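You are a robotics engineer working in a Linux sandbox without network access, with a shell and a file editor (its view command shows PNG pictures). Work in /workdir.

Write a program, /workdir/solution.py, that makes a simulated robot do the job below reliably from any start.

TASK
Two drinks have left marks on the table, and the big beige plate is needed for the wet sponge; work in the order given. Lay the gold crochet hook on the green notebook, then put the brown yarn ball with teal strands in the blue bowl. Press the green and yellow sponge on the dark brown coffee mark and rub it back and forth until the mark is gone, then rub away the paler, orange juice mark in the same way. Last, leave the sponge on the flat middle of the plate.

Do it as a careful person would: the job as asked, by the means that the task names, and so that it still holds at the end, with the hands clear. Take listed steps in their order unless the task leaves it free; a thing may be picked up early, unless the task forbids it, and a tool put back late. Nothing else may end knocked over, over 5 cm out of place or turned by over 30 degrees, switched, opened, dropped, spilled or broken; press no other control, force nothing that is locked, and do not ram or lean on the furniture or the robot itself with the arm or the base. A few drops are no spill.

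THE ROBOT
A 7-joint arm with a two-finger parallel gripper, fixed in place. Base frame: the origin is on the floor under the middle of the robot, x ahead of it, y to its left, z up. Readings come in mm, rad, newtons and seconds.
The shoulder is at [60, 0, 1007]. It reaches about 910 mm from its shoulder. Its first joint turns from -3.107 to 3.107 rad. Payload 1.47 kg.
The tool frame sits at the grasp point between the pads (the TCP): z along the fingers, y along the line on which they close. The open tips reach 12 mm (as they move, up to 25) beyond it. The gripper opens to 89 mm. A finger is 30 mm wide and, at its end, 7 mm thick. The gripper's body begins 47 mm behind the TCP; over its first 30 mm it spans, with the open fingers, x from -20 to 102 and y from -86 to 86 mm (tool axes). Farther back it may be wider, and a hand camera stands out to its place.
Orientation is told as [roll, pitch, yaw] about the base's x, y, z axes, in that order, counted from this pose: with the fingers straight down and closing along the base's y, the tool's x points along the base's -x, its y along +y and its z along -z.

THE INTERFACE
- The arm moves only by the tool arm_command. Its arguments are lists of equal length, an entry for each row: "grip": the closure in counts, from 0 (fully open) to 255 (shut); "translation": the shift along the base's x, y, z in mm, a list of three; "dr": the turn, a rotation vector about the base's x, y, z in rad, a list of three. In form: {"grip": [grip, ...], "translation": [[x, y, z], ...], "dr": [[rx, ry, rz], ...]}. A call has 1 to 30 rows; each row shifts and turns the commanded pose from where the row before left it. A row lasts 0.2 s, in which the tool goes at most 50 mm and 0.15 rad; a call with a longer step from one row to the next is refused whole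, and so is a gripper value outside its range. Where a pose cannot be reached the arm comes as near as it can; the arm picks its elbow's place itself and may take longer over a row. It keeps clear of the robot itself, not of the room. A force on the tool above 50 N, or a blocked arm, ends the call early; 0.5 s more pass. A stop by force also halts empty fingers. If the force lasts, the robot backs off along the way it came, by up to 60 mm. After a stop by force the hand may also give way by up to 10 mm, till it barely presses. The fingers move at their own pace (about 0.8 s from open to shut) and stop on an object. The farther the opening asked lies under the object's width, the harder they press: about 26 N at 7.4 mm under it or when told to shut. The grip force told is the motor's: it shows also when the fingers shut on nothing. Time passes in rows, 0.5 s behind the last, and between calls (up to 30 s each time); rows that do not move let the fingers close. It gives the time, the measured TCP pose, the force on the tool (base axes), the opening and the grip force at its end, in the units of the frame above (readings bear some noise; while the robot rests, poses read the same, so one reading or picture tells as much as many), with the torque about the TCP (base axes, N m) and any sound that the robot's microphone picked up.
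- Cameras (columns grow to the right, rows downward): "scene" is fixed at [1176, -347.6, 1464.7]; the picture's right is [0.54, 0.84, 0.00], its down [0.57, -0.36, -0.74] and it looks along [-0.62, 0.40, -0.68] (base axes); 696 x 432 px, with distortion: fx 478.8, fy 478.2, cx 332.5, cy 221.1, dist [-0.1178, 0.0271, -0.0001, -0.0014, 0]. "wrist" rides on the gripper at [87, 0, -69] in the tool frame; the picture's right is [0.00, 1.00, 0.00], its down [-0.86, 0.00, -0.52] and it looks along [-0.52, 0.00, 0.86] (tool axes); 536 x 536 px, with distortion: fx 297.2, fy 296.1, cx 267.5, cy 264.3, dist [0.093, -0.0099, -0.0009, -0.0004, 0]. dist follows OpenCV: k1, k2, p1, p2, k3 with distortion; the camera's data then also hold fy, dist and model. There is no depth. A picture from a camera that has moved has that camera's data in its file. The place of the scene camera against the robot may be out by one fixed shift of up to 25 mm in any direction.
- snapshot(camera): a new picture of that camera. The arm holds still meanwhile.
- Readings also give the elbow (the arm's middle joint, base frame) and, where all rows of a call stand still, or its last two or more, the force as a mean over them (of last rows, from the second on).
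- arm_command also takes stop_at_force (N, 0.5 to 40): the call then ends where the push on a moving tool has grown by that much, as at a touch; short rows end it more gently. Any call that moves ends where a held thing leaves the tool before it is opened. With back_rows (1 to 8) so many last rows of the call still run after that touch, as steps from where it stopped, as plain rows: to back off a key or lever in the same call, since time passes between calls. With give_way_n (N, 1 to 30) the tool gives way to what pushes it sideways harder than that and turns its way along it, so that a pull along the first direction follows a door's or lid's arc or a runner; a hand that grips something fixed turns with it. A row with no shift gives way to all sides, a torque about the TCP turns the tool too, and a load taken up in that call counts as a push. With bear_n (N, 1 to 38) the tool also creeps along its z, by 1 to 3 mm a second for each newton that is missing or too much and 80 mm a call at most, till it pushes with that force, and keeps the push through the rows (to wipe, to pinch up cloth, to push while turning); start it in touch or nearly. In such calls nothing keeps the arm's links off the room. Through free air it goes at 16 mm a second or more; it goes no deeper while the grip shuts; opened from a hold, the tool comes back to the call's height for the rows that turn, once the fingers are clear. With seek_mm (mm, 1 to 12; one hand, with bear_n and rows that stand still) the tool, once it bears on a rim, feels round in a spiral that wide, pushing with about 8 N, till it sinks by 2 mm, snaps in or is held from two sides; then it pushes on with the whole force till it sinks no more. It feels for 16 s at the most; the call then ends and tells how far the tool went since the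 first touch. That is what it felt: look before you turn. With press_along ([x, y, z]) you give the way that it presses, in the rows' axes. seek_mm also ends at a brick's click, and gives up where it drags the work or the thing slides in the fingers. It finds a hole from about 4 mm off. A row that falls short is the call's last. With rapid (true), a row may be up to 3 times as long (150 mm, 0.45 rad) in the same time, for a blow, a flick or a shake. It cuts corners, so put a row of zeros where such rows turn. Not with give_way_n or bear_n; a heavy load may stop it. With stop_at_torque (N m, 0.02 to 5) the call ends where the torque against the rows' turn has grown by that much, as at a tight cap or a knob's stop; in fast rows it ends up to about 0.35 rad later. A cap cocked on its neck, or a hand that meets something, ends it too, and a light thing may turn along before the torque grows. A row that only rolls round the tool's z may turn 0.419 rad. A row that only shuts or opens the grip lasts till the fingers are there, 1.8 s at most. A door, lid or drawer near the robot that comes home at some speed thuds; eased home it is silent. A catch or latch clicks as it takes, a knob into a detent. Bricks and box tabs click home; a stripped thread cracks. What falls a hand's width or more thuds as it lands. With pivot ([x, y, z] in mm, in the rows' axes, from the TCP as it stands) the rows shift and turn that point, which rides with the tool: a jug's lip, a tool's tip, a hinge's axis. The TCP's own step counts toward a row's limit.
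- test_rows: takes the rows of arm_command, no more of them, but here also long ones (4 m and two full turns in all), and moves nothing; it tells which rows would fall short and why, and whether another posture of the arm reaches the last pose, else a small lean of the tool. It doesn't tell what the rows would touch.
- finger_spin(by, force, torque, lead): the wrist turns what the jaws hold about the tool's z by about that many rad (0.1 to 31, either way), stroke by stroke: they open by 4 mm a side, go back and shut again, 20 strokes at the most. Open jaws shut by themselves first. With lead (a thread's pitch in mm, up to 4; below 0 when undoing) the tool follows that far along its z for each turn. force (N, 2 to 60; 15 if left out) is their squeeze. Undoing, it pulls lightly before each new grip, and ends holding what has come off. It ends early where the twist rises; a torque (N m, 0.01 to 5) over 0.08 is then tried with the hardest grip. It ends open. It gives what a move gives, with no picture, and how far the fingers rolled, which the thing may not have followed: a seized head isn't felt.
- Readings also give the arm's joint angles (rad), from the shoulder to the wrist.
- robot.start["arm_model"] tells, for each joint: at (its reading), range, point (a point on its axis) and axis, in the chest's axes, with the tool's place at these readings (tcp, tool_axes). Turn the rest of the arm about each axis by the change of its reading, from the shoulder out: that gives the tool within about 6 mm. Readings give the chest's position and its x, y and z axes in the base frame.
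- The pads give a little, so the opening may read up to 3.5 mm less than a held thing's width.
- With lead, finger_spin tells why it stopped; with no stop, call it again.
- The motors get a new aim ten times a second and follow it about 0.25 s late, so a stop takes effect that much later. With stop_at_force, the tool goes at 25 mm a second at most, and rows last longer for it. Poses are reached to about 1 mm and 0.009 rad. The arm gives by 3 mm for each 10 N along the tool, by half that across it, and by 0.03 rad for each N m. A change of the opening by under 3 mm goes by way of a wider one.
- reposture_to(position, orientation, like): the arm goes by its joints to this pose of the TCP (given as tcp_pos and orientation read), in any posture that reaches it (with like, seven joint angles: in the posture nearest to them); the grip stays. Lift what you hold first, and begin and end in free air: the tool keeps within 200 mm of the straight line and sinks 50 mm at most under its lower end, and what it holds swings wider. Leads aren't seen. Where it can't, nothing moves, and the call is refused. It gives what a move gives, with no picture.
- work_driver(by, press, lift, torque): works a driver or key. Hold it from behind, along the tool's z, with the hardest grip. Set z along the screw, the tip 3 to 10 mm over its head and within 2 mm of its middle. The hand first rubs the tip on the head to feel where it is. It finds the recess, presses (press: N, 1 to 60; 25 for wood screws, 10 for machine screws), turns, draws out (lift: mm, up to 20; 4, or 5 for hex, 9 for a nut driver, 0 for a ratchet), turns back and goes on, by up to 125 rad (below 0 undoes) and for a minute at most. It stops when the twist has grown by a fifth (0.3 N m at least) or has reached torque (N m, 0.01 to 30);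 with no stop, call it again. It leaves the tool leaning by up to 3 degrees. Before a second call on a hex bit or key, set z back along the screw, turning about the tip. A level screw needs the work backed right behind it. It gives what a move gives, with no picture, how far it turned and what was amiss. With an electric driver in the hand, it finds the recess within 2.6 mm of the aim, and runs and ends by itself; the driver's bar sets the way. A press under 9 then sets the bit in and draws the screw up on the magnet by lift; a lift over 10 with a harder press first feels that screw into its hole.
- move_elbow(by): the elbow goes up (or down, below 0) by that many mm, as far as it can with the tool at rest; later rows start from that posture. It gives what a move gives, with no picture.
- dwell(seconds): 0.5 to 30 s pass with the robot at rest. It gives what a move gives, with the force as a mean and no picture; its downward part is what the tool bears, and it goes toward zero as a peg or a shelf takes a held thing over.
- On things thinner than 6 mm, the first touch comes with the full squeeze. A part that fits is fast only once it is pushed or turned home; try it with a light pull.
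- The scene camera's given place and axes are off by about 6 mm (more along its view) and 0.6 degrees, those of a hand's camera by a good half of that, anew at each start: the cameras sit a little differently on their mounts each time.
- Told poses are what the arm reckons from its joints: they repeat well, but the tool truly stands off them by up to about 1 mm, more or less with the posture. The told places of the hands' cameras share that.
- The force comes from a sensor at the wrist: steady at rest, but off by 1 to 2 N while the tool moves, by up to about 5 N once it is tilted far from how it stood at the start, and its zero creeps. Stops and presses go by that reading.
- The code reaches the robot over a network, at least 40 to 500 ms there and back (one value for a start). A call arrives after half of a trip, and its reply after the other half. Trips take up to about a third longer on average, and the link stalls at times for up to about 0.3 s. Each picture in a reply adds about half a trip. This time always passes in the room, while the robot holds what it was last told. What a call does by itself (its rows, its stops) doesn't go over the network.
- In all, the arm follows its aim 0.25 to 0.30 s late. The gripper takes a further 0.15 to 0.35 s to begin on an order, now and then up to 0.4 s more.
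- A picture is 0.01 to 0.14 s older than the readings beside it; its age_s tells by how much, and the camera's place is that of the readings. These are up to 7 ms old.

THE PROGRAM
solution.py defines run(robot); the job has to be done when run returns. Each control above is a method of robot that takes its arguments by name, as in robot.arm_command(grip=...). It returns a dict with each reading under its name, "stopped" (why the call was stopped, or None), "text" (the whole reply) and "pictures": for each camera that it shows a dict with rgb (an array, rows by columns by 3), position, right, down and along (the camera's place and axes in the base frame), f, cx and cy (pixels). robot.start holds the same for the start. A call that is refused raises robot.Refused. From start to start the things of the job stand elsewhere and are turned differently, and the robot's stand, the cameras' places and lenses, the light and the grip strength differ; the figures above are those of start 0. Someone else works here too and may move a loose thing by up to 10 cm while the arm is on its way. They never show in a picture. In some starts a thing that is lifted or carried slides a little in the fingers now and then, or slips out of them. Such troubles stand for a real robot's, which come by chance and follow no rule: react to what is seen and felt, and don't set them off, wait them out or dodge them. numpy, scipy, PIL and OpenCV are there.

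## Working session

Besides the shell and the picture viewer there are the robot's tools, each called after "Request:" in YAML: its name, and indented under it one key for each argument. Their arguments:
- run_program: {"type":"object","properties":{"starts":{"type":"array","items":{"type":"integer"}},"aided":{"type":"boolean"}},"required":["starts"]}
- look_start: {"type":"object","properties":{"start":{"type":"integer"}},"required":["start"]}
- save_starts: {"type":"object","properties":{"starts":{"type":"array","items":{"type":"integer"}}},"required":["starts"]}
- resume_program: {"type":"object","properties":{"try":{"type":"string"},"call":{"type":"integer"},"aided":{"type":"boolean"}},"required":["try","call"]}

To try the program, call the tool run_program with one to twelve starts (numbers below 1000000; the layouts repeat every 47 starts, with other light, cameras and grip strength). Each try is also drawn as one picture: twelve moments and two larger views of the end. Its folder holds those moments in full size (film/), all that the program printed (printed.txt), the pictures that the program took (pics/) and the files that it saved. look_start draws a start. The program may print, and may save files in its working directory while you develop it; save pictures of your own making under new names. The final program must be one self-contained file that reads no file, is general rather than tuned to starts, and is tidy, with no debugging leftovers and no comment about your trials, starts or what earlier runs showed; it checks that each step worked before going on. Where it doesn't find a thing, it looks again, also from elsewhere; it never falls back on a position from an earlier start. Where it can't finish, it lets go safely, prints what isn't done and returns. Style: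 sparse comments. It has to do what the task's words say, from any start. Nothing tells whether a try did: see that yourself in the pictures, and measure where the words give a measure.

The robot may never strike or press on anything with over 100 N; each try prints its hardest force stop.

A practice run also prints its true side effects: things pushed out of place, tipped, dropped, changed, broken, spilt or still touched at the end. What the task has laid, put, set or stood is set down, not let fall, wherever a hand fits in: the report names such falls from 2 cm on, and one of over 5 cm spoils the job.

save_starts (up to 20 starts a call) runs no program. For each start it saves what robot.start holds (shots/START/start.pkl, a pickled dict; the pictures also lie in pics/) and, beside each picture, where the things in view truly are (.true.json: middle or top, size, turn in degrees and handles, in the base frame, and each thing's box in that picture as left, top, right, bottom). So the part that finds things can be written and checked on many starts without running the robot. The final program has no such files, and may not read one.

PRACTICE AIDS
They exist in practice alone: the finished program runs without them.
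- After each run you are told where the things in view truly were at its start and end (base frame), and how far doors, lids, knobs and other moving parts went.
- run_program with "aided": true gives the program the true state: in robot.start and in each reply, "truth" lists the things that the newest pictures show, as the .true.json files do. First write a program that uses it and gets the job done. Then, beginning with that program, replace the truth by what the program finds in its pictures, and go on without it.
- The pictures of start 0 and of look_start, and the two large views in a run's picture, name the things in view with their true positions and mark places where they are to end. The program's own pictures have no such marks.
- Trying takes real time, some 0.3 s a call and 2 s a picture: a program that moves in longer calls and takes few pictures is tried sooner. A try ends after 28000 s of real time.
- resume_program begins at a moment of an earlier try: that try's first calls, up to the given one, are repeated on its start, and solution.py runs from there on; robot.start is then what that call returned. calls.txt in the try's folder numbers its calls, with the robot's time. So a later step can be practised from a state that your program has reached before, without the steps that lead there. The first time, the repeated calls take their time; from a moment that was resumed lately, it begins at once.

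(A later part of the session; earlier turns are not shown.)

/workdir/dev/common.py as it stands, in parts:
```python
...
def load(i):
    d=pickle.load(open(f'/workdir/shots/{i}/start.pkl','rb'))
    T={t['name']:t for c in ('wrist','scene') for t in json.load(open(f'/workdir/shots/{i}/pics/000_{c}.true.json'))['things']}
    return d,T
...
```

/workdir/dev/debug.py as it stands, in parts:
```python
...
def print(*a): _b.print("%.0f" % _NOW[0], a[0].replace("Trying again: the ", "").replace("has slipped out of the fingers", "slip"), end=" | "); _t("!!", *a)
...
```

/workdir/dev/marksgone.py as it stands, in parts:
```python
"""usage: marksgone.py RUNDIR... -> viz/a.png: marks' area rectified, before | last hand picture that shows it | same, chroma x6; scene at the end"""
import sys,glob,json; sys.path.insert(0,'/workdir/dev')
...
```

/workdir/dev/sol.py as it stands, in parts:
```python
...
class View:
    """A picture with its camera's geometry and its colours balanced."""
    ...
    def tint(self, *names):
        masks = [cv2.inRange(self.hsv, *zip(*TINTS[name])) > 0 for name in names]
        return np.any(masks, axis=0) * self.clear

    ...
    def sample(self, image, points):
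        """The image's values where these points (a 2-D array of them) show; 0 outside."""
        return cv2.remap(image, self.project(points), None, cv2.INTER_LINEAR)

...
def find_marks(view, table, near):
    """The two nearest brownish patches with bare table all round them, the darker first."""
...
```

Request:
run_program:
  starts: [32,33,34,35,36,37,38,39,40,41]

```text
start 32: the program ran to its end; ended at 282 s after 146 calls; force stops 0; side effects: none; picture: runs/025_start32/film.png
truly, at the start (base frame, mm): crochet hook middle [623.0, 445.0, 754.0], turned 82.0 degrees; pattern notebook middle [380.0, 754.0, 746.0], turned 97.0 degrees; yarn ball middle [580.0, 445.0, 788.0], turned 0.0 degrees; bead bowl top [152.0, 641.0, 747.0], turned 151.0 degrees; sponge middle [251.0, 495.0, 756.0]; stoneware plate top [579.0, 447.0, 749.0], turned 0.0 degrees; dial middle [140.0, 370.0, 788.0], turned to 0.0 degrees (shut 0.0, open 355.0); kitchen timer middle [140.0, 370.0, 757.0], turned 0.0 degrees; box lid middle [-30.0, 375.0, 837.0], turned 5.0 degrees; short crochet spiral middle [390.0, 492.0, 761.0], turned 0.0 degrees; gift box middle [-30.0, 375.0, 788.0], turned 5.0 degrees; bead bowl middle [152.0, 641.0, 766.0], turned 151.0 degrees
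truly, at the end (base frame, mm): crochet hook middle [381.0, 758.0, 756.0], turned 44.0 degrees; pattern notebook middle [380.0, 754.0, 746.0], turned 97.0 degrees; yarn ball middle [154.0, 645.0, 786.0], turned 66.0 degrees; sponge middle [577.0, 446.0, 765.0]; stoneware plate top [579.0, 447.0, 749.0], turned 0.0 degrees; stoneware plate middle [579.0, 447.0, 753.0], turned 0.0 degrees; short crochet spiral middle [390.0, 492.0, 761.0], turned 0.0 degrees; stitch chart middle [718.0, 434.0, 740.0], its own corners [[645.0, 355.0, 740.0], [791.0, 356.0, 740.0], [790.0, 514.0, 740.0], [644.0, 513.0, 740.0]], 100% lying open; phone stand cradle middle [585.0, 684.0, 814.0], turned to 0.0 degrees (shut 0.0, open -50.0); dial middle [140.0, 370.0, 788.0], turned to 0.0 degrees (shut 0.0, open 355.0); kitchen timer middle [140.0, 370.0, 757.0], turned 0.0 degrees; phone stand arm middle [586.0, 721.0, 796.0], turned to 0.0 degrees (shut -35.0, open 15.0); phone stand swivel middle [586.0, 703.0, 749.0], turned to -0.0 degrees (shut -180.0, open 180.0); phone stand middle [586.0, 703.0, 742.0], turned 0.0 degrees
truly, parts that move: dial turns from 0 (shut) to 355 (open) degrees: 0 at the start, 0 to 0 on the way, 0 at the end; phone stand cradle turns from 0 (shut) to -50 (open) degrees: 0 at the start, 0 to 0 on the way, 0 at the end; phone stand arm turns from -35 (shut) to 15 (open) degrees: 0 at the start, 0 to 0 on the way, 0 at the end; phone stand swivel turns from -180 (shut) to 180 (open) degrees: -0 at the start, -0 to -0 on the way, -0 at the end; desk lamp switch slides from 0 (shut) to 2 (open) mm: -0 at the start, -0 to -0 on the way, -0 at the end
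Done.

start 33: the program ran to its end; ended at 290 s after 145 calls; force stops 0; side effects: none; picture: runs/025_start33/film.png
truly, at the start (base frame, mm): crochet hook middle [623.0, 445.0, 754.0], turned 82.0 degrees; pattern notebook middle [405.0, 719.0, 746.0], turned -22.0 degrees; yarn ball middle [580.0, 445.0, 788.0], turned 0.0 degrees; bead bowl top [215.0, 703.0, 747.0], turned -89.0 degrees; sponge middle [240.0, 504.0, 756.0]; stoneware plate top [579.0, 447.0, 749.0], turned 0.0 degrees; dial middle [140.0, 370.0, 788.0], turned to 0.0 degrees (shut 0.0, open 355.0); box lid middle [-30.0, 375.0, 837.0], turned 5.0 degrees; kitchen timer middle [140.0, 370.0, 757.0], turned 0.0 degrees; gift box middle [-30.0, 375.0, 788.0], turned 5.0 degrees; short crochet spiral middle [390.0, 492.0, 761.0], turned 0.0 degrees; bead bowl middle [215.0, 703.0, 766.0], turned -89.0 degrees
truly, at the end (base frame, mm): crochet hook middle [408.0, 720.0, 756.0], turned 64.0 degrees; pattern notebook middle [405.0, 719.0, 746.0], turned -22.0 degrees; yarn ball middle [215.0, 707.0, 786.0], turned 56.0 degrees; sponge middle [577.0, 446.0, 765.0]; stoneware plate top [579.0, 447.0, 749.0], turned 0.0 degrees; stoneware plate middle [579.0, 447.0, 753.0], turned 0.0 degrees; short crochet spiral middle [390.0, 492.0, 761.0], turned 0.0 degrees; stitch chart middle [718.0, 434.0, 740.0], its own corners [[645.0, 355.0, 740.0], [791.0, 356.0, 740.0], [790.0, 514.0, 740.0], [644.0, 513.0, 740.0]], 100% lying open; phone stand cradle middle [585.0, 684.0, 814.0], turned to 0.0 degrees (shut 0.0, open -50.0); dial middle [140.0, 370.0, 788.0], turned to 0.0 degrees (shut 0.0, open 355.0); kitchen timer middle [140.0, 370.0, 757.0], turned 0.0 degrees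; phone stand arm middle [586.0, 721.0, 796.0], turned to 0.0 degrees (shut -35.0, open 15.0); phone stand swivel middle [586.0, 703.0, 749.0], turned to -0.0 degrees (shut -180.0, open 180.0); phone stand middle [586.0, 703.0, 742.0], turned 0.0 degrees
truly, parts that move: dial turns from 0 (shut) to 355 (open) degrees: 0 at the start, 0 to 0 on the way, 0 at the end; phone stand cradle turns from 0 (shut) to -50 (open) degrees: 0 at the start, 0 to 0 on the way, 0 at the end; phone stand arm turns from -35 (shut) to 15 (open) degrees: 0 at the start, 0 to 0 on the way, 0 at the end; phone stand swivel turns from -180 (shut) to 180 (open) degrees: -0 at the start, -0 to -0 on the way, -0 at the end; desk lamp switch slides from 0 (shut) to 2 (open) mm: -0 at the start, -0 to -0 on the way, -0 at the end
Done.

start 34: the program ran to its end; ended at 274 s after 146 calls; force stops 0; side effects: none; picture: runs/025_start34/film.png
truly, at the start (base frame, mm): crochet hook middle [445.0, -623.0, 754.0], turned -8.0 degrees; pattern notebook middle [804.0, -339.0, 746.0], turned 16.0 degrees; yarn ball middle [445.0, -581.0, 788.0], turned -90.0 degrees; bead bowl top [591.0, -154.0, 747.0], turned 166.0 degrees; sponge middle [462.0, -235.0, 756.0]; stoneware plate top [447.0, -579.0, 749.0], turned -90.0 degrees; short crochet spiral middle [492.0, -390.0, 761.0], turned -90.0 degrees; dial middle [370.0, -140.0, 788.0], turned to 0.0 degrees (shut 0.0, open 355.0); kitchen timer middle [370.0, -140.0, 757.0], turned -90.0 degrees; bead bowl middle [591.0, -154.0, 766.0], turned 166.0 degrees; stoneware plate middle [447.0, -579.0, 753.0], turned -90.0 degrees; box lid middle [375.0, 30.0, 837.0], turned -85.0 degrees; gift box middle [375.0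, 30.0, 788.0], turned -85.0 degrees; phone stand cradle middle [684.0, -585.0, 814.0], turned to 0.0 degrees (shut 0.0, open -50.0)
truly, at the end (base frame, mm): crochet hook middle [809.0, -339.0, 756.0], turned -36.0 degrees; pattern notebook middle [804.0, -339.0, 746.0], turned 16.0 degrees; yarn ball middle [592.0, -152.0, 786.0], turned -29.0 degrees; bead bowl top [589.0, -153.0, 747.0], turned 167.0 degrees; sponge middle [444.0, -577.0, 765.0]; stoneware plate top [447.0, -579.0, 749.0], turned -90.0 degrees; short crochet spiral middle [492.0, -390.0, 761.0], turned -90.0 degrees; stoneware plate middle [447.0, -579.0, 753.0], turned -90.0 degrees; stitch chart middle [434.0, -718.0, 740.0], its own corners [[355.0, -645.0, 740.0], [356.0, -791.0, 740.0], [514.0, -790.0, 740.0], [513.0, -644.0, 740.0]], 100% lying open; phone stand cradle middle [684.0, -585.0, 814.0], turned to 0.0 degrees (shut 0.0, open -50.0); dial middle [370.0, -140.0, 788.0], turned to 0.0 degrees (shut 0.0, open 355.0); kitchen timer middle [370.0, -140.0, 757.0], turned -90.0 degrees; phone stand arm middle [721.0, -586.0, 796.0], turned to 0.0 degrees (shut -35.0, open 15.0); phone stand swivel middle [703.0, -586.0, 749.0], turned to -0.0 degrees (shut -180.0, open 180.0); phone stand middle [703.0, -586.0, 742.0], turned -90.0 degrees; bead bowl middle [589.0, -153.0, 766.0], turned 167.0 degrees
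truly, parts that move: dial turns from 0 (shut) to 355 (open) degrees: 0 at the start, 0 to 0 on the way, 0 at the end; phone stand cradle turns from 0 (shut) to -50 (open) degrees: 0 at the start, 0 to 0 on the way, 0 at the end; phone stand arm turns from -35 (shut) to 15 (open) degrees: 0 at the start, 0 to 0 on the way, 0 at the end; phone stand swivel turns from -180 (shut) to 180 (open) degrees: -0 at the start, -0 to -0 on the way, -0 at the end; desk lamp switch slides from 0 (shut) to 2 (open) mm: -0 at the start, -0 to -0 on the way, -0 at the end
Done.

start 35: the program ran to its end; ended at 418 s after 189 calls; force stops 0; side effects: none; picture: runs/025_start35/film.png
truly, at the start (base frame, mm): crochet hook middle [755.0, -126.0, 754.0], turned 37.0 degrees; pattern notebook middle [823.0, 306.0, 746.0], turned -175.0 degrees; yarn ball middle [725.0, -95.0, 788.0], turned -45.0 degrees; bead bowl top [471.0, 304.0, 747.0], turned -19.0 degrees; sponge middle [523.0, 142.0, 756.0]; stoneware plate top [726.0, -93.0, 749.0], turned -45.0 degrees
truly, at the end (base frame, mm): crochet hook middle [820.0, 306.0, 756.0], turned 56.0 degrees; pattern notebook middle [823.0, 306.0, 746.0], turned -175.0 degrees; yarn ball middle [472.0, 306.0, 786.0], turned 28.0 degrees; bead bowl top [470.0, 301.0, 747.0], turned -19.0 degrees; sponge middle [726.0, -93.0, 765.0]; stoneware plate top [726.0, -93.0, 749.0], turned -45.0 degrees; stoneware plate middle [726.0, -93.0, 753.0], turned -45.0 degrees; short crochet spiral middle [624.0, 73.0, 761.0], turned -45.0 degrees; stitch chart middle [815.0, -200.0, 740.0], its own corners [[707.0, -205.0, 740.0], [811.0, -307.0, 740.0], [922.0, -195.0, 740.0], [819.0, -93.0, 740.0]], 100%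 lying open; phone stand cradle middle [897.0, 70.0, 814.0], turned to 0.0 degrees (shut 0.0, open -50.0); dial middle [361.0, 163.0, 788.0], turned to 0.0 degrees (shut 0.0, open 355.0); kitchen timer middle [361.0, 163.0, 757.0], turned -45.0 degrees; phone stand arm middle [924.0, 96.0, 796.0], turned to 0.0 degrees (shut -35.0, open 15.0); phone stand swivel middle [912.0, 83.0, 749.0], turned to -0.0 degrees (shut -180.0, open 180.0); phone stand middle [912.0, 83.0, 742.0], turned -45.0 degrees; bead bowl middle [470.0, 301.0, 766.0], turned -19.0 degrees
truly, parts that move: dial turns from 0 (shut) to 355 (open) degrees: 0 at the start, 0 to 0 on the way, 0 at the end; phone stand cradle turns from 0 (shut) to -50 (open) degrees: 0 at the start, 0 to 0 on the way, 0 at the end; phone stand arm turns from -35 (shut) to 15 (open) degrees: 0 at the start, 0 to 0 on the way, 0 at the end; phone stand swivel turns from -180 (shut) to 180 (open) degrees: -0 at the start, -0 to -0 on the way, -0 at the end; desk lamp switch slides from 0 (shut) to 2 (open) mm: -0 at the start, -0 to -0 on the way, -0 at the end
Trying again: the hook has slipped out of the fingers.
Trying again: the hook has slipped out of the fingers.
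Done.

start 36: the program ran to its end; ended at 270 s after 147 calls; force stops 0; side effects: none; picture: runs/025_start36/film.png
truly, at the start (base frame, mm): crochet hook middle [445.0, -623.0, 754.0], turned -8.0 degrees; pattern notebook middle [801.0, -405.0, 746.0], turned -176.0 degrees; yarn ball middle [445.0, -580.0, 788.0], turned -90.0 degrees; bead bowl top [657.0, -154.0, 747.0], turned 134.0 degrees; sponge middle [625.0, -304.0, 756.0]; dial middle [370.0, -140.0, 788.0], turned to 0.0 degrees (shut 0.0, open 355.0); kitchen timer middle [370.0, -140.0, 757.0], turned -90.0 degrees; short crochet spiral middle [492.0, -390.0, 761.0], turned -90.0 degrees
truly, at the end (base frame, mm): crochet hook middle [797.0, -408.0, 756.0], turned -46.0 degrees; pattern notebook middle [801.0, -405.0, 746.0], turned -176.0 degrees; yarn ball middle [661.0, -153.0, 786.0], turned -22.0 degrees; sponge middle [446.0, -575.0, 765.0]; stoneware plate top [447.0, -579.0, 749.0], turned -90.0 degrees; short crochet spiral middle [492.0, -390.0, 761.0], turned -90.0 degrees; stoneware plate middle [447.0, -579.0, 753.0], turned -90.0 degrees; stitch chart middle [434.0, -718.0, 740.0], its own corners [[355.0, -645.0, 740.0], [356.0, -791.0, 740.0], [514.0, -790.0, 740.0], [513.0, -644.0, 740.0]], 100% lying open; phone stand cradle middle [684.0, -585.0, 814.0], turned to 0.0 degrees (shut 0.0, open -50.0); dial middle [370.0, -140.0, 788.0], turned to 0.0 degrees (shut 0.0, open 355.0); kitchen timer middle [370.0, -140.0, 757.0], turned -90.0 degrees; phone stand arm middle [721.0, -586.0, 796.0], turned to 0.0 degrees (shut -35.0, open 15.0); phone stand swivel middle [703.0, -586.0, 749.0], turned to -0.0 degrees (shut -180.0, open 180.0);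 phone stand middle [703.0, -586.0, 742.0], turned -90.0 degrees
truly, parts that move: dial turns from 0 (shut) to 355 (open) degrees: 0 at the start, 0 to 0 on the way, 0 at the end; phone stand cradle turns from 0 (shut) to -50 (open) degrees: 0 at the start, 0 to 0 on the way, 0 at the end; phone stand arm turns from -35 (shut) to 15 (open) degrees: 0 at the start, 0 to 0 on the way, 0 at the end; phone stand swivel turns from -180 (shut) to 180 (open) degrees: -0 at the start, -0 to -0 on the way, -0 at the end; desk lamp switch slides from 0 (shut) to 2 (open) mm: -0 at the start, -0 to -0 on the way, -0 at the end
Done.

start 37: the program ran to its end; ended at 270 s after 147 calls; force stops 0; side effects: none; picture: runs/025_start37/film.png
truly, at the start (base frame, mm): crochet hook middle [755.0, -126.0, 754.0], turned 37.0 degrees; pattern notebook middle [798.0, 275.0, 746.0], turned 134.0 degrees; yarn ball middle [725.0, -95.0, 788.0], turned -45.0 degrees; bead bowl top [636.0, 381.0, 747.0], turned 48.0 degrees; sponge middle [588.0, 220.0, 756.0]; box lid middle [244.0, 286.0, 837.0], turned -40.0 degrees; gift box middle [244.0, 286.0, 788.0], turned -40.0 degrees; dial middle [361.0, 163.0, 788.0], turned to 0.0 degrees (shut 0.0, open 355.0); kitchen timer middle [361.0, 163.0, 757.0], turned -45.0 degrees; desk lamp middle [418.0, 517.0, 968.0], turned -45.0 degrees
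truly, at the end (base frame, mm): crochet hook middle [796.0, 276.0, 756.0], turned 20.0 degrees; pattern notebook middle [798.0, 275.0, 746.0], turned 134.0 degrees; yarn ball middle [637.0, 384.0, 786.0], turned 21.0 degrees; bead bowl top [636.0, 381.0, 747.0], turned 48.0 degrees; sponge middle [725.0, -94.0, 765.0]; stoneware plate top [726.0, -93.0, 749.0], turned -45.0 degrees; stoneware plate middle [726.0, -93.0, 753.0], turned -45.0 degrees; short crochet spiral middle [624.0, 73.0, 761.0], turned -45.0 degrees; stitch chart middle [815.0, -200.0, 740.0], its own corners [[707.0, -205.0, 740.0], [811.0, -307.0, 740.0], [922.0, -195.0, 740.0], [819.0, -93.0, 740.0]], 100% lying open; phone stand cradle middle [897.0, 70.0, 814.0], turned to 0.0 degrees (shut 0.0, open -50.0); dial middle [361.0, 163.0, 788.0], turned to 0.0 degrees (shut 0.0, open 355.0); kitchen timer middle [361.0, 163.0, 757.0], turned -45.0 degrees; phone stand arm middle [924.0, 96.0, 796.0], turned to 0.0 degrees (shut -35.0, open 15.0); phone stand swivel middle [912.0, 83.0, 749.0], turned to -0.0 degrees (shut -180.0, open 180.0); phone stand middle [912.0, 83.0, 742.0], turned -45.0 degrees
truly, parts that move: dial turns from 0 (shut) to 355 (open) degrees: 0 at the start, 0 to 0 on the way, 0 at the end; phone stand cradle turns from 0 (shut) to -50 (open) degrees: 0 at the start, 0 to 0 on the way, 0 at the end; phone stand arm turns from -35 (shut) to 15 (open) degrees: 0 at the start, 0 to 0 on the way, 0 at the end; phone stand swivel turns from -180 (shut) to 180 (open) degrees: -0 at the start, -0 to -0 on the way, -0 at the end; desk lamp switch slides from 0 (shut) to 2 (open) mm: -0 at the start, -0 to -0 on the way, -0 at the end
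Done.

start 38: the program ran to its end; ended at 289 s after 145 calls; force stops 0; side effects: none; picture: runs/025_start38/film.png
truly, at the start (base frame, mm): crochet hook middle [623.0, 445.0, 754.0], turned 82.0 degrees; pattern notebook middle [388.0, 760.0, 746.0], turned 151.0 degrees; yarn ball middle [580.0, 445.0, 788.0], turned 0.0 degrees; bead bowl top [172.0, 654.0, 747.0], turned 28.0 degrees; sponge middle [287.0, 502.0, 756.0]; short crochet spiral middle [390.0, 492.0, 761.0], turned 0.0 degrees; dial middle [140.0, 370.0, 788.0], turned to 0.0 degrees (shut 0.0, open 355.0); stoneware plate middle [579.0, 447.0, 753.0], turned 0.0 degrees; kitchen timer middle [140.0, 370.0, 757.0], turned 0.0 degrees
truly, at the end (base frame, mm): crochet hook middle [384.0, 762.0, 756.0], turned 67.0 degrees; pattern notebook middle [388.0, 760.0, 746.0], turned 151.0 degrees; yarn ball middle [167.0, 658.0, 786.0], turned 63.0 degrees; bead bowl top [170.0, 650.0, 747.0], turned 28.0 degrees; sponge middle [578.0, 448.0, 765.0]; stoneware plate top [579.0, 447.0, 749.0], turned 0.0 degrees; stoneware plate middle [579.0, 447.0, 753.0], turned 0.0 degrees; short crochet spiral middle [390.0, 492.0, 761.0], turned 0.0 degrees; stitch chart middle [718.0, 434.0, 740.0], its own corners [[645.0, 355.0, 740.0], [791.0, 356.0, 740.0], [790.0, 514.0, 740.0], [644.0, 513.0, 740.0]], 100% lying open; phone stand cradle middle [585.0, 684.0, 814.0], turned to 0.0 degrees (shut 0.0, open -50.0); dial middle [140.0, 370.0, 788.0], turned to 0.0 degrees (shut 0.0, open 355.0); kitchen timer middle [140.0, 370.0, 757.0], turned 0.0 degrees; phone stand arm middle [586.0, 721.0, 796.0], turned to 0.0 degrees (shut -35.0, open 15.0); phone stand swivel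 middle [586.0, 703.0, 749.0], turned to -0.0 degrees (shut -180.0, open 180.0); phone stand middle [586.0, 703.0, 742.0], turned 0.0 degrees
truly, parts that move: dial turns from 0 (shut) to 355 (open) degrees: 0 at the start, 0 to 0 on the way, 0 at the end; phone stand cradle turns from 0 (shut) to -50 (open) degrees: 0 at the start, 0 to 0 on the way, 0 at the end; phone stand arm turns from -35 (shut) to 15 (open) degrees: 0 at the start, 0 to 0 on the way, 0 at the end; phone stand swivel turns from -180 (shut) to 180 (open) degrees: -0 at the start, -0 to -0 on the way, -0 at the end; desk lamp switch slides from 0 (shut) to 2 (open) mm: -0 at the start, -0 to -0 on the way, -0 at the end
Done.

start 39: the program ran to its end; ended at 288 s after 146 calls; force stops 0; side effects: none; picture: runs/025_start39/film.png
truly, at the start (base frame, mm): crochet hook middle [445.0, -623.0, 754.0], turned -8.0 degrees; pattern notebook middle [804.0, -392.0, 746.0], turned -170.0 degrees; yarn ball middle [445.0, -580.0, 788.0], turned -90.0 degrees; bead bowl top [680.0, -177.0, 747.0], turned -122.0 degrees; sponge middle [471.0, -169.0, 756.0]; stoneware plate top [447.0, -579.0, 749.0], turned -90.0 degrees
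truly, at the end (base frame, mm): crochet hook middle [800.0, -393.0, 756.0], turned -46.0 degrees; pattern notebook middle [804.0, -392.0, 746.0], turned -170.0 degrees; yarn ball middle [682.0, -177.0, 786.0], turned -25.0 degrees; bead bowl top [680.0, -177.0, 747.0], turned -122.0 degrees; sponge middle [447.0, -576.0, 765.0]; stoneware plate top [447.0, -579.0, 749.0], turned -90.0 degrees; short crochet spiral middle [492.0, -390.0, 761.0], turned -90.0 degrees; stoneware plate middle [447.0, -579.0, 753.0], turned -90.0 degrees; stitch chart middle [434.0, -718.0, 740.0], its own corners [[355.0, -645.0, 740.0], [356.0, -791.0, 740.0], [514.0, -790.0, 740.0], [513.0, -644.0, 740.0]], 100% lying open; phone stand cradle middle [684.0, -585.0, 814.0], turned to 0.0 degrees (shut 0.0, open -50.0); dial middle [370.0, -140.0, 788.0], turned to 0.0 degrees (shut 0.0, open 355.0); kitchen timer middle [370.0, -140.0, 757.0], turned -90.0 degrees; phone stand arm middle [721.0, -586.0, 796.0], turned to 0.0 degrees (shut -35.0, open 15.0); phone stand swivel middle [703.0, -586.0, 749.0], turned to -0.0 degrees (shut -180.0, open 180.0); phone stand middle [703.0, -586.0, 742.0], turned -90.0 degrees
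truly, parts that move: dial turns from 0 (shut) to 355 (open) degrees: 0 at the start, 0 to 0 on the way, 0 at the end; phone stand cradle turns from 0 (shut) to -50 (open) degrees: 0 at the start, 0 to 0 on the way, 0 at the end; phone stand arm turns from -35 (shut) to 15 (open) degrees: 0 at the start, 0 to 0 on the way, 0 at the end; phone stand swivel turns from -180 (shut) to 180 (open) degrees: -0 at the start, -0 to -0 on the way, -0 at the end; desk lamp switch slides from 0 (shut) to 2 (open) mm: -0 at the start, -0 to -0 on the way, -0 at the end
Done.

start 40: the program ran to its end; ended at 312 s after 147 calls; force stops 0; side effects: none; picture: runs/025_start40/film.png
truly, at the start (base frame, mm): crochet hook middle [445.0, -623.0, 754.0], turned -8.0 degrees; pattern notebook middle [806.0, -355.0, 746.0], turned -35.0 degrees; yarn ball middle [445.0, -580.0, 788.0], turned -90.0 degrees; bead bowl top [602.0, -122.0, 747.0], turned 168.0 degrees; sponge middle [528.0, -276.0, 756.0]; stoneware plate top [447.0, -579.0, 749.0], turned -90.0 degrees; dial middle [370.0, -140.0, 788.0], turned to 0.0 degrees (shut 0.0, open 355.0); kitchen timer middle [370.0, -140.0, 757.0], turned -90.0 degrees; short crochet spiral middle [492.0, -390.0, 761.0], turned -90.0 degrees; box lid middle [375.0, 30.0, 837.0], turned -85.0 degrees
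truly, at the end (base frame, mm): crochet hook middle [810.0, -357.0, 756.0], turned 14.0 degrees; pattern notebook middle [806.0, -355.0, 746.0], turned -35.0 degrees; yarn ball middle [604.0, -120.0, 786.0], turned -17.0 degrees; sponge middle [447.0, -576.0, 765.0]; stoneware plate top [447.0, -579.0, 749.0], turned -90.0 degrees; short crochet spiral middle [492.0, -390.0, 761.0], turned -90.0 degrees; stoneware plate middle [447.0, -579.0, 753.0], turned -90.0 degrees; stitch chart middle [434.0, -718.0, 740.0], its own corners [[355.0, -645.0, 740.0], [356.0, -791.0, 740.0], [514.0, -790.0, 740.0], [513.0, -644.0, 740.0]], 100% lying open; phone stand cradle middle [684.0, -585.0, 814.0], turned to 0.0 degrees (shut 0.0, open -50.0); dial middle [370.0, -140.0, 788.0], turned to 0.0 degrees (shut 0.0, open 355.0); kitchen timer middle [370.0, -140.0, 757.0], turned -90.0 degrees; phone stand arm middle [721.0, -586.0, 796.0], turned to 0.0 degrees (shut -35.0, open 15.0); phone stand swivel middle [703.0, -586.0, 749.0], turned to -0.0 degrees (shut -180.0, open 180.0); phone stand middle [703.0, -586.0, 742.0], turned -90.0 degrees; bead bowl middle [602.0, -122.0, 766.0], turned 168.0 degrees
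truly, parts that move: dial turns from 0 (shut) to 355 (open) degrees: 0 at the start, 0 to 0 on the way, 0 at the end; phone stand cradle turns from 0 (shut) to -50 (open) degrees: 0 at the start, 0 to 0 on the way, 0 at the end; phone stand arm turns from -35 (shut) to 15 (open) degrees: 0 at the start, 0 to 0 on the way, 0 at the end; phone stand swivel turns from -180 (shut) to 180 (open) degrees: -0 at the start, -0 to -0 on the way, -0 at the end
Done.

start 41: the program ran to its end; ended at 266 s after 146 calls; force stops 0; side effects: none; picture: runs/025_start41/film.png
truly, at the start (base frame, mm): crochet hook middle [445.0, -623.0, 754.0], turned -8.0 degrees; pattern notebook middle [768.0, -401.0, 746.0], turned -108.0 degrees; yarn ball middle [445.0, -581.0, 788.0], turned -90.0 degrees; bead bowl top [687.0, -143.0, 747.0], turned -57.0 degrees; sponge middle [512.0, -280.0, 756.0]; stoneware plate top [447.0, -579.0, 749.0], turned -90.0 degrees; dial middle [370.0, -140.0, 788.0], turned to 0.0 degrees (shut 0.0, open 355.0); short crochet spiral middle [492.0, -390.0, 761.0], turned -90.0 degrees; kitchen timer middle [370.0, -140.0, 757.0], turned -90.0 degrees; stoneware plate middle [447.0, -579.0, 753.0], turned -90.0 degrees
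truly, at the end (base frame, mm): crochet hook middle [767.0, -403.0, 756.0], turned -30.0 degrees; pattern notebook middle [768.0, -401.0, 746.0], turned -108.0 degrees; yarn ball middle [693.0, -141.0, 786.0], turned -19.0 degrees; bead bowl top [687.0, -143.0, 747.0], turned -57.0 degrees; sponge middle [448.0, -578.0, 765.0]; stoneware plate top [447.0, -579.0, 749.0], turned -90.0 degrees; short crochet spiral middle [492.0, -390.0, 761.0], turned -90.0 degrees; stoneware plate middle [447.0, -579.0, 753.0], turned -90.0 degrees; stitch chart middle [434.0, -718.0, 740.0], its own corners [[355.0, -645.0, 740.0], [356.0, -791.0, 740.0], [514.0, -790.0, 740.0], [513.0, -644.0, 740.0]], 100% lying open; phone stand cradle middle [684.0, -585.0, 814.0], turned to 0.0 degrees (shut 0.0, open -50.0); dial middle [370.0, -140.0, 788.0], turned to 0.0 degrees (shut 0.0, open 355.0); kitchen timer middle [370.0, -140.0, 757.0], turned -90.0 degrees; phone stand arm middle [721.0, -586.0, 796.0], turned to 0.0 degrees (shut -35.0, open 15.0); phone stand swivel middle [703.0, -586.0, 749.0], turned to -0.0 degrees (shut -180.0, open 180.0); phone stand middle [703.0, -586.0, 742.0], turned -90.0 degrees
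truly, parts that move: dial turns from 0 (shut) to 355 (open) degrees: 0 at the start, 0 to 0 on the way, 0 at the end; phone stand cradle turns from 0 (shut) to -50 (open) degrees: 0 at the start, 0 to 0 on the way, 0 at the end; phone stand arm turns from -35 (shut) to 15 (open) degrees: 0 at the start, 0 to 0 on the way, 0 at the end; phone stand swivel turns from -180 (shut) to 180 (open) degrees: -0 at the start, -0 to -0 on the way, -0 at the end; desk lamp switch slides from 0 (shut) to 2 (open) mm: -0 at the start, -0 to -0 on the way, -0 at the end
Done.
```

```bash
cd /workdir; python dev/marksgone.py runs/025*; python - <<'E'
import cv2,glob,numpy as np
a=cv2.imread('viz/a.png'); h=a.shape[0]//2
top=cv2.resize(np.hstack([a[:h],a[h:]]),None,fx=1280/1440,fy=1280/1440,interpolation=cv2.INTER_AREA)
F=[cv2.resize(cv2.imread(sorted(glob.glob(d+'/film/*.png'))[-1]),(320,200),interpolation=cv2.INTER_AREA) for d in sorted(glob.glob('runs/025*'))]
for f,n in zip(F,range(32,42)): cv2.putText(f,str(n),(3,16),0,.6,(0,255,255),2)
F+=[np.zeros_like(F[0])]*2
cv2.imwrite('viz/a.png',np.vstack([top]+[np.hstack(F[k:k+4]) for k in (0,4,8)]))
E
```

```text
(no output)
```

View /workdir/viz/a.png

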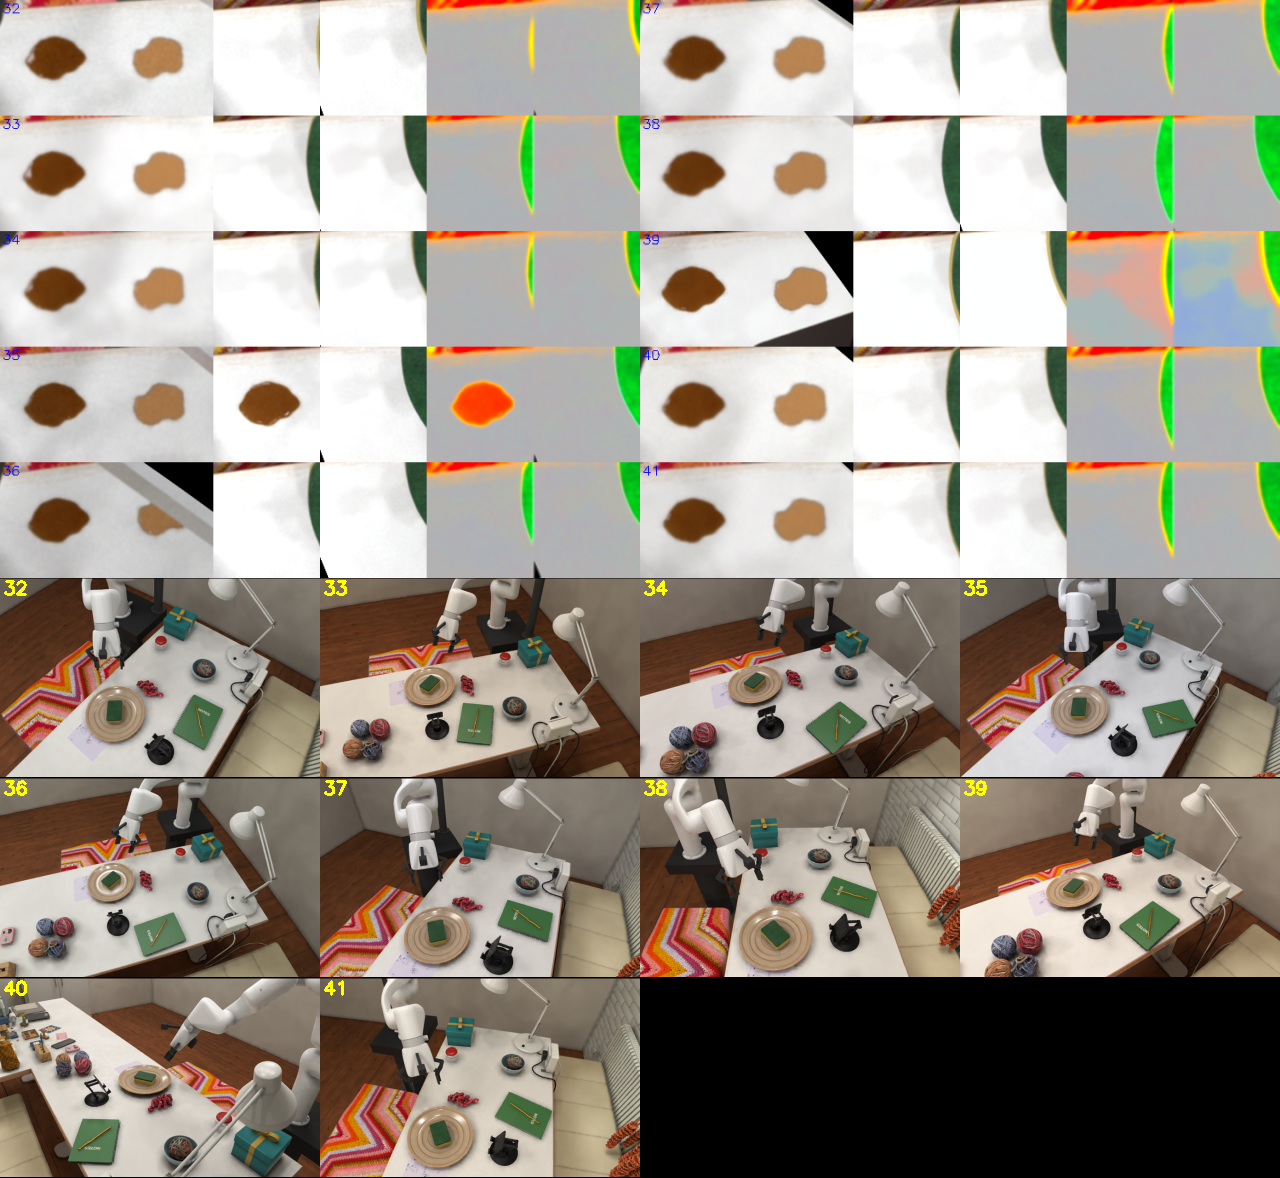

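```bash
cd /workdir && python - <<'E'
import cv2,glob,numpy as np,os
d='runs/025_start35'; W=sorted(glob.glob(d+'/pics/*_wrist.png')); print(len(W),[os.path.basename(w)[:3] for w in W[len(W)*2//3:]])
T=[]
for w in W[len(W)*2//3:][:8]:
    im=cv2.resize(cv2.imread(w),(240,240),interpolation=cv2.INTER_AREA); cv2.putText(im,os.path.basename(w)[:3],(3,16),0,.6,(255,0,0),2); T.append(im)
end=cv2.imread(sorted(glob.glob(d+'/film/*.png'))[-1])[60:300,180:500]
cv2.imwrite('viz/a.png',np.hstack([np.vstack([np.hstack(T[:4]),np.hstack(T[4:])]),np.vstack([cv2.imread(sorted(glob.glob(d+'/film/*.png'))[0])[60:300,180:500],end])]))
E
```

```text
37 ['109', '120', '123', '125', '129', '131', '174', '207', '209', '218', '221', '224', '227']
```

View /workdir/viz/a.png

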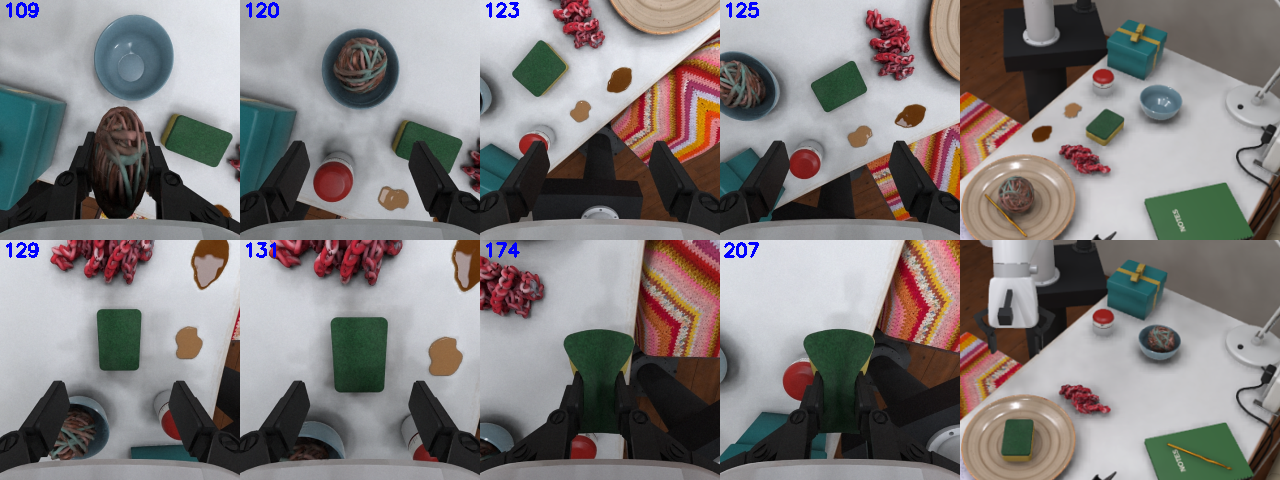

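```bash
cd /workdir && cat > dev/order.py <<'E'
import sys,glob,json; sys.path.insert(0,'/workdir/dev')
import numpy as np,cv2,sol
used=[];allv=[]
for d in [p for a in sys.argv[1:] for p in sorted(glob.glob(f'runs/{a}*'))]:
    W=sorted(glob.glob(d+'/pics/*_wrist.png'))[1:]; cast=None
    for k,png in enumerate(W[:3]):
        j=json.load(open(png[:-4]+'.json')); j['rgb']=cv2.imread(png)[...,::-1].copy(); v=sol.View(j,cast); cast=v.cast
        M=sol.find_marks(v,740.,v.eye)
        if k==2:
            g=[float(1-v.sample(v.tint('stain'),m.points[None][:,::3]).mean()) for m in M]
            used.append([len(M)]+[m.value for m in M]+g)
U=np.array([u for u in used if u[0]==2]); print(len(used),len(U),'min',U.min(0).round(2),'max',U.max(0).round(2))
E
python dev/order.py 010 011 016 019 020 024 025
```

```text
36 34 min [2.   0.25 0.49 0.01 0.01] max [2.   0.3  0.57 0.12 0.07]
```

Request:
run_program:
  starts: [42,43,44,45,46]

```text
start 42: the program ran to its end; ended at 291 s after 146 calls; force stops 0; side effects: none; picture: runs/026_start42/film.png
truly, at the start (base frame, mm): crochet hook middle [623.0, 445.0, 754.0], turned 82.0 degrees; pattern notebook middle [396.0, 801.0, 746.0], turned 132.0 degrees; yarn ball middle [580.0, 445.0, 788.0], turned 0.0 degrees; bead bowl top [144.0, 668.0, 747.0], turned -155.0 degrees; sponge middle [239.0, 461.0, 756.0]; stoneware plate top [579.0, 447.0, 749.0], turned 0.0 degrees; dial middle [140.0, 370.0, 788.0], turned to 0.0 degrees (shut 0.0, open 355.0); kitchen timer middle [140.0, 370.0, 757.0], turned 0.0 degrees; short crochet spiral middle [390.0, 492.0, 761.0], turned 0.0 degrees
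truly, at the end (base frame, mm): crochet hook middle [394.0, 802.0, 756.0], turned 67.0 degrees; pattern notebook middle [396.0, 801.0, 746.0], turned 132.0 degrees; yarn ball middle [140.0, 671.0, 786.0], turned 70.0 degrees; bead bowl top [143.0, 667.0, 747.0], turned -155.0 degrees; sponge middle [577.0, 447.0, 765.0]; stoneware plate top [579.0, 447.0, 749.0], turned 0.0 degrees; stoneware plate middle [579.0, 447.0, 753.0], turned 0.0 degrees; short crochet spiral middle [390.0, 492.0, 761.0], turned 0.0 degrees; stitch chart middle [718.0, 434.0, 740.0], its own corners [[645.0, 355.0, 740.0], [791.0, 356.0, 740.0], [790.0, 514.0, 740.0], [644.0, 513.0, 740.0]], 100% lying open; phone stand cradle middle [585.0, 684.0, 814.0], turned to 0.0 degrees (shut 0.0, open -50.0); dial middle [140.0, 370.0, 788.0], turned to 0.0 degrees (shut 0.0, open 355.0); kitchen timer middle [140.0, 370.0, 757.0], turned 0.0 degrees; phone stand arm middle [586.0, 721.0, 796.0], turned to 0.0 degrees (shut -35.0, open 15.0); phone stand swivel middle [586.0, 703.0, 749.0], turned to -0.0 degrees (shut -180.0, open 180.0); phone stand middle [586.0, 703.0, 742.0], turned 0.0 degrees
truly, parts that move: dial turns from 0 (shut) to 355 (open) degrees: 0 at the start, 0 to 0 on the way, 0 at the end; phone stand cradle turns from 0 (shut) to -50 (open) degrees: 0 at the start, 0 to 0 on the way, 0 at the end; phone stand arm turns from -35 (shut) to 15 (open) degrees: 0 at the start, 0 to 0 on the way, 0 at the end; phone stand swivel turns from -180 (shut) to 180 (open) degrees: -0 at the start, -0 to -0 on the way, -0 at the end; desk lamp switch slides from 0 (shut) to 2 (open) mm: -0 at the start, -0 to -0 on the way, -0 at the end
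Done.

start 43: the program ran to its end; ended at 293 s after 145 calls; force stops 0; side effects: none; picture: runs/026_start43/film.png
truly, at the start (base frame, mm): crochet hook middle [623.0, 445.0, 754.0], turned 82.0 degrees; pattern notebook middle [405.0, 753.0, 746.0], turned -173.0 degrees; yarn ball middle [580.0, 445.0, 788.0], turned 0.0 degrees; bead bowl top [193.0, 626.0, 747.0], turned -65.0 degrees; sponge middle [173.0, 467.0, 756.0]; stoneware plate top [579.0, 447.0, 749.0], turned 0.0 degrees; box lid middle [-30.0, 375.0, 837.0], turned 5.0 degrees; dial middle [140.0, 370.0, 788.0], turned to 0.0 degrees (shut 0.0, open 355.0); gift box middle [-30.0, 375.0, 788.0], turned 5.0 degrees; kitchen timer middle [140.0, 370.0, 757.0], turned 0.0 degrees; desk lamp middle [-70.0, 661.0, 968.0], turned 0.0 degrees; bead bowl middle [193.0, 626.0, 766.0], turned -65.0 degrees
truly, at the end (base frame, mm): crochet hook middle [403.0, 752.0, 756.0], turned 65.0 degrees; pattern notebook middle [405.0, 753.0, 746.0], turned -173.0 degrees; yarn ball middle [195.0, 630.0, 786.0], turned 56.0 degrees; bead bowl top [195.0, 625.0, 747.0], turned -65.0 degrees; sponge middle [577.0, 446.0, 765.0]; stoneware plate top [579.0, 447.0, 749.0], turned 0.0 degrees; stoneware plate middle [579.0, 447.0, 753.0], turned 0.0 degrees; short crochet spiral middle [390.0, 492.0, 761.0], turned 0.0 degrees; stitch chart middle [718.0, 434.0, 740.0], its own corners [[645.0, 355.0, 740.0], [791.0, 356.0, 740.0], [790.0, 514.0, 740.0], [644.0, 513.0, 740.0]], 100% lying open; phone stand cradle middle [585.0, 684.0, 814.0], turned to 0.0 degrees (shut 0.0, open -50.0); phone stand arm middle [586.0, 721.0, 796.0], turned to 0.0 degrees (shut -35.0, open 15.0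); phone stand swivel middle [586.0, 703.0, 749.0], turned to -0.0 degrees (shut -180.0, open 180.0); phone stand middle [586.0, 703.0, 742.0], turned 0.0 degrees; bead bowl middle [195.0, 625.0, 766.0], turned -65.0 degrees
truly, parts that move: dial turns from 0 (shut) to 355 (open) degrees: 0 at the start, 0 to 0 on the way, 0 at the end; phone stand cradle turns from 0 (shut) to -50 (open) degrees: 0 at the start, 0 to 0 on the way, 0 at the end; phone stand arm turns from -35 (shut) to 15 (open) degrees: 0 at the start, 0 to 0 on the way, 0 at the end; phone stand swivel turns from -180 (shut) to 180 (open) degrees: -0 at the start, -0 to -0 on the way, -0 at the end
Done.

start 44: the program ran to its end; ended at 283 s after 149 calls; force stops 0; side effects: none; picture: runs/026_start44/film.png
truly, at the start (base frame, mm): crochet hook middle [623.0, 445.0, 754.0], turned 82.0 degrees; pattern notebook middle [336.0, 764.0, 746.0], turned 63.0 degrees; yarn ball middle [580.0, 445.0, 788.0], turned 0.0 degrees; bead bowl top [125.0, 669.0, 747.0], turned 169.0 degrees; sponge middle [197.0, 498.0, 756.0]; stoneware plate middle [579.0, 447.0, 753.0], turned 0.0 degrees
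truly, at the end (base frame, mm): crochet hook middle [336.0, 767.0, 756.0], turned 116.0 degrees; pattern notebook middle [336.0, 764.0, 746.0], turned 63.0 degrees; yarn ball middle [122.0, 675.0, 786.0], turned 73.0 degrees; bead bowl top [125.0, 669.0, 747.0], turned 169.0 degrees; sponge middle [578.0, 446.0, 765.0]; stoneware plate top [579.0, 447.0, 749.0], turned 0.0 degrees; stoneware plate middle [579.0, 447.0, 753.0], turned 0.0 degrees; short crochet spiral middle [390.0, 492.0, 761.0], turned 0.0 degrees; stitch chart middle [718.0, 434.0, 740.0], its own corners [[645.0, 355.0, 740.0], [791.0, 356.0, 740.0], [790.0, 514.0, 740.0], [644.0, 513.0, 740.0]], 100% lying open; phone stand cradle middle [585.0, 684.0, 814.0], turned to 0.0 degrees (shut 0.0, open -50.0); dial middle [140.0, 370.0, 788.0], turned to 0.0 degrees (shut 0.0, open 355.0); kitchen timer middle [140.0, 370.0, 757.0], turned 0.0 degrees; phone stand arm middle [586.0, 721.0, 796.0], turned to 0.0 degrees (shut -35.0, open 15.0); phone stand swivel middle [586.0, 703.0, 749.0], turned to -0.0 degrees (shut -180.0, open 180.0); phone stand middle [586.0, 703.0, 742.0], turned 0.0 degrees
truly, parts that move: dial turns from 0 (shut) to 355 (open) degrees: 0 at the start, 0 to 0 on the way, 0 at the end; phone stand cradle turns from 0 (shut) to -50 (open) degrees: 0 at the start, 0 to 0 on the way, 0 at the end; phone stand arm turns from -35 (shut) to 15 (open) degrees: 0 at the start, 0 to 0 on the way, 0 at the end; phone stand swivel turns from -180 (shut) to 180 (open) degrees: -0 at the start, -0 to -0 on the way, -0 at the end; desk lamp switch slides from 0 (shut) to 2 (open) mm: -0 at the start, -0 to -0 on the way, -0 at the end
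Done.

start 45: the program ran to its end; ended at 266 s after 148 calls; force stops 0; side effects: none; picture: runs/026_start45/film.png
truly, at the start (base frame, mm): crochet hook middle [445.0, -623.0, 754.0], turned -8.0 degrees; pattern notebook middle [797.0, -431.0, 746.0], turned 99.0 degrees; yarn ball middle [445.0, -581.0, 788.0], turned -90.0 degrees; bead bowl top [649.0, -216.0, 747.0], turned -95.0 degrees; sponge middle [469.0, -240.0, 756.0]; box lid middle [375.0, 30.0, 837.0], turned -85.0 degrees; dial middle [370.0, -140.0, 788.0], turned to 0.0 degrees (shut 0.0, open 355.0); kitchen timer middle [370.0, -140.0, 757.0], turned -90.0 degrees; gift box middle [375.0, 30.0, 788.0], turned -85.0 degrees; desk lamp middle [661.0, 70.0, 968.0], turned -90.0 degrees; bead bowl middle [649.0, -216.0, 766.0], turned -95.0 degrees
truly, at the end (base frame, mm): crochet hook middle [797.0, -430.0, 756.0], turned -31.0 degrees; pattern notebook middle [797.0, -431.0, 746.0], turned 99.0 degrees; yarn ball middle [653.0, -217.0, 786.0], turned -36.0 degrees; sponge middle [446.0, -577.0, 765.0]; stoneware plate top [447.0, -579.0, 749.0], turned -90.0 degrees; short crochet spiral middle [492.0, -390.0, 761.0], turned -90.0 degrees; stoneware plate middle [447.0, -579.0, 753.0], turned -90.0 degrees; stitch chart middle [434.0, -718.0, 740.0], its own corners [[355.0, -645.0, 740.0], [356.0, -791.0, 740.0], [514.0, -790.0, 740.0], [513.0, -644.0, 740.0]], 100% lying open; phone stand cradle middle [684.0, -585.0, 814.0], turned to 0.0 degrees (shut 0.0, open -50.0); dial middle [370.0, -140.0, 788.0], turned to 0.0 degrees (shut 0.0, open 355.0); kitchen timer middle [370.0, -140.0, 757.0], turned -90.0 degrees; phone stand arm middle [721.0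, -586.0, 796.0], turned to 0.0 degrees (shut -35.0, open 15.0); phone stand swivel middle [703.0, -586.0, 749.0], turned to -0.0 degrees (shut -180.0, open 180.0); phone stand middle [703.0, -586.0, 742.0], turned -90.0 degrees; bead bowl middle [649.0, -216.0, 766.0], turned -95.0 degrees
truly, parts that move: dial turns from 0 (shut) to 355 (open) degrees: 0 at the start, 0 to 0 on the way, 0 at the end; phone stand cradle turns from 0 (shut) to -50 (open) degrees: 0 at the start, 0 to 0 on the way, 0 at the end; phone stand arm turns from -35 (shut) to 15 (open) degrees: 0 at the start, 0 to 0 on the way, 0 at the end; phone stand swivel turns from -180 (shut) to 180 (open) degrees: -0 at the start, -0 to -0 on the way, -0 at the end; desk lamp switch slides from 0 (shut) to 2 (open) mm: -0 at the start, -0 to -0 on the way, -0 at the end
Done.

start 46: the program ran to its end; ended at 316 s after 148 calls; force stops 0; side effects: none; picture: runs/026_start46/film.png
truly, at the start (base frame, mm): crochet hook middle [623.0, 445.0, 754.0], turned 82.0 degrees; pattern notebook middle [412.0, 743.0, 746.0], turned 8.0 degrees; yarn ball middle [580.0, 445.0, 788.0], turned 0.0 degrees; bead bowl top [177.0, 680.0, 747.0], turned -8.0 degrees; sponge middle [247.0, 514.0, 756.0]; stoneware plate top [579.0, 447.0, 749.0], turned 0.0 degrees
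truly, at the end (base frame, mm): crochet hook middle [415.0, 745.0, 756.0], turned 65.0 degrees; pattern notebook middle [412.0, 743.0, 746.0], turned 8.0 degrees; yarn ball middle [177.0, 682.0, 786.0], turned 65.0 degrees; sponge middle [579.0, 446.0, 765.0]; stoneware plate top [579.0, 447.0, 749.0], turned 0.0 degrees; stoneware plate middle [579.0, 447.0, 753.0], turned 0.0 degrees; short crochet spiral middle [390.0, 492.0, 761.0], turned 0.0 degrees; stitch chart middle [718.0, 434.0, 740.0], its own corners [[645.0, 355.0, 740.0], [791.0, 356.0, 740.0], [790.0, 514.0, 740.0], [644.0, 513.0, 740.0]], 100% lying open; phone stand cradle middle [585.0, 684.0, 814.0], turned to 0.0 degrees (shut 0.0, open -50.0); dial middle [140.0, 370.0, 788.0], turned to 0.0 degrees (shut 0.0, open 355.0); kitchen timer middle [140.0, 370.0, 757.0], turned 0.0 degrees; phone stand arm middle [586.0, 721.0, 796.0], turned to 0.0 degrees (shut -35.0, open 15.0); phone stand swivel middle [586.0, 703.0, 749.0], turned to -0.0 degrees (shut -180.0, open 180.0); phone stand middle [586.0, 703.0, 742.0], turned 0.0 degrees
truly, parts that move: dial turns from 0 (shut) to 355 (open) degrees: 0 at the start, 0 to 0 on the way, 0 at the end; phone stand cradle turns from 0 (shut) to -50 (open) degrees: 0 at the start, 0 to 0 on the way, 0 at the end; phone stand arm turns from -35 (shut) to 15 (open) degrees: 0 at the start, 0 to 0 on the way, 0 at the end; phone stand swivel turns from -180 (shut) to 180 (open) degrees: -0 at the start, -0 to -0 on the way, -0 at the end; desk lamp switch slides from 0 (shut) to 2 (open) mm: -0 at the start, -0 to -0 on the way, -0 at the end
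Done.
```

```bash
cd /workdir; python dev/marksgone.py runs/026*; python - <<'E'
import cv2,glob,numpy as np
a=cv2.imread('viz/a.png')
F=[cv2.resize(cv2.imread(sorted(glob.glob(d+'/film/*.png'))[-1]),(346,216),interpolation=cv2.INTER_AREA) for d in sorted(glob.glob('runs/026*'))]
for f,n in zip(F,range(42,47)): cv2.putText(f,str(n),(3,16),0,.6,(0,255,255),2)
F+=[np.zeros_like(F[0])]
cv2.imwrite('viz/a.png',np.hstack([a[:648],np.vstack([np.hstack(F[k:k+2]) for k in (0,2,4)])]))
E
cmp solution.py dev/sol_v3.py && cmp solution.py runs/026_start46/solution.py && echo same file
```

```text
same file
```

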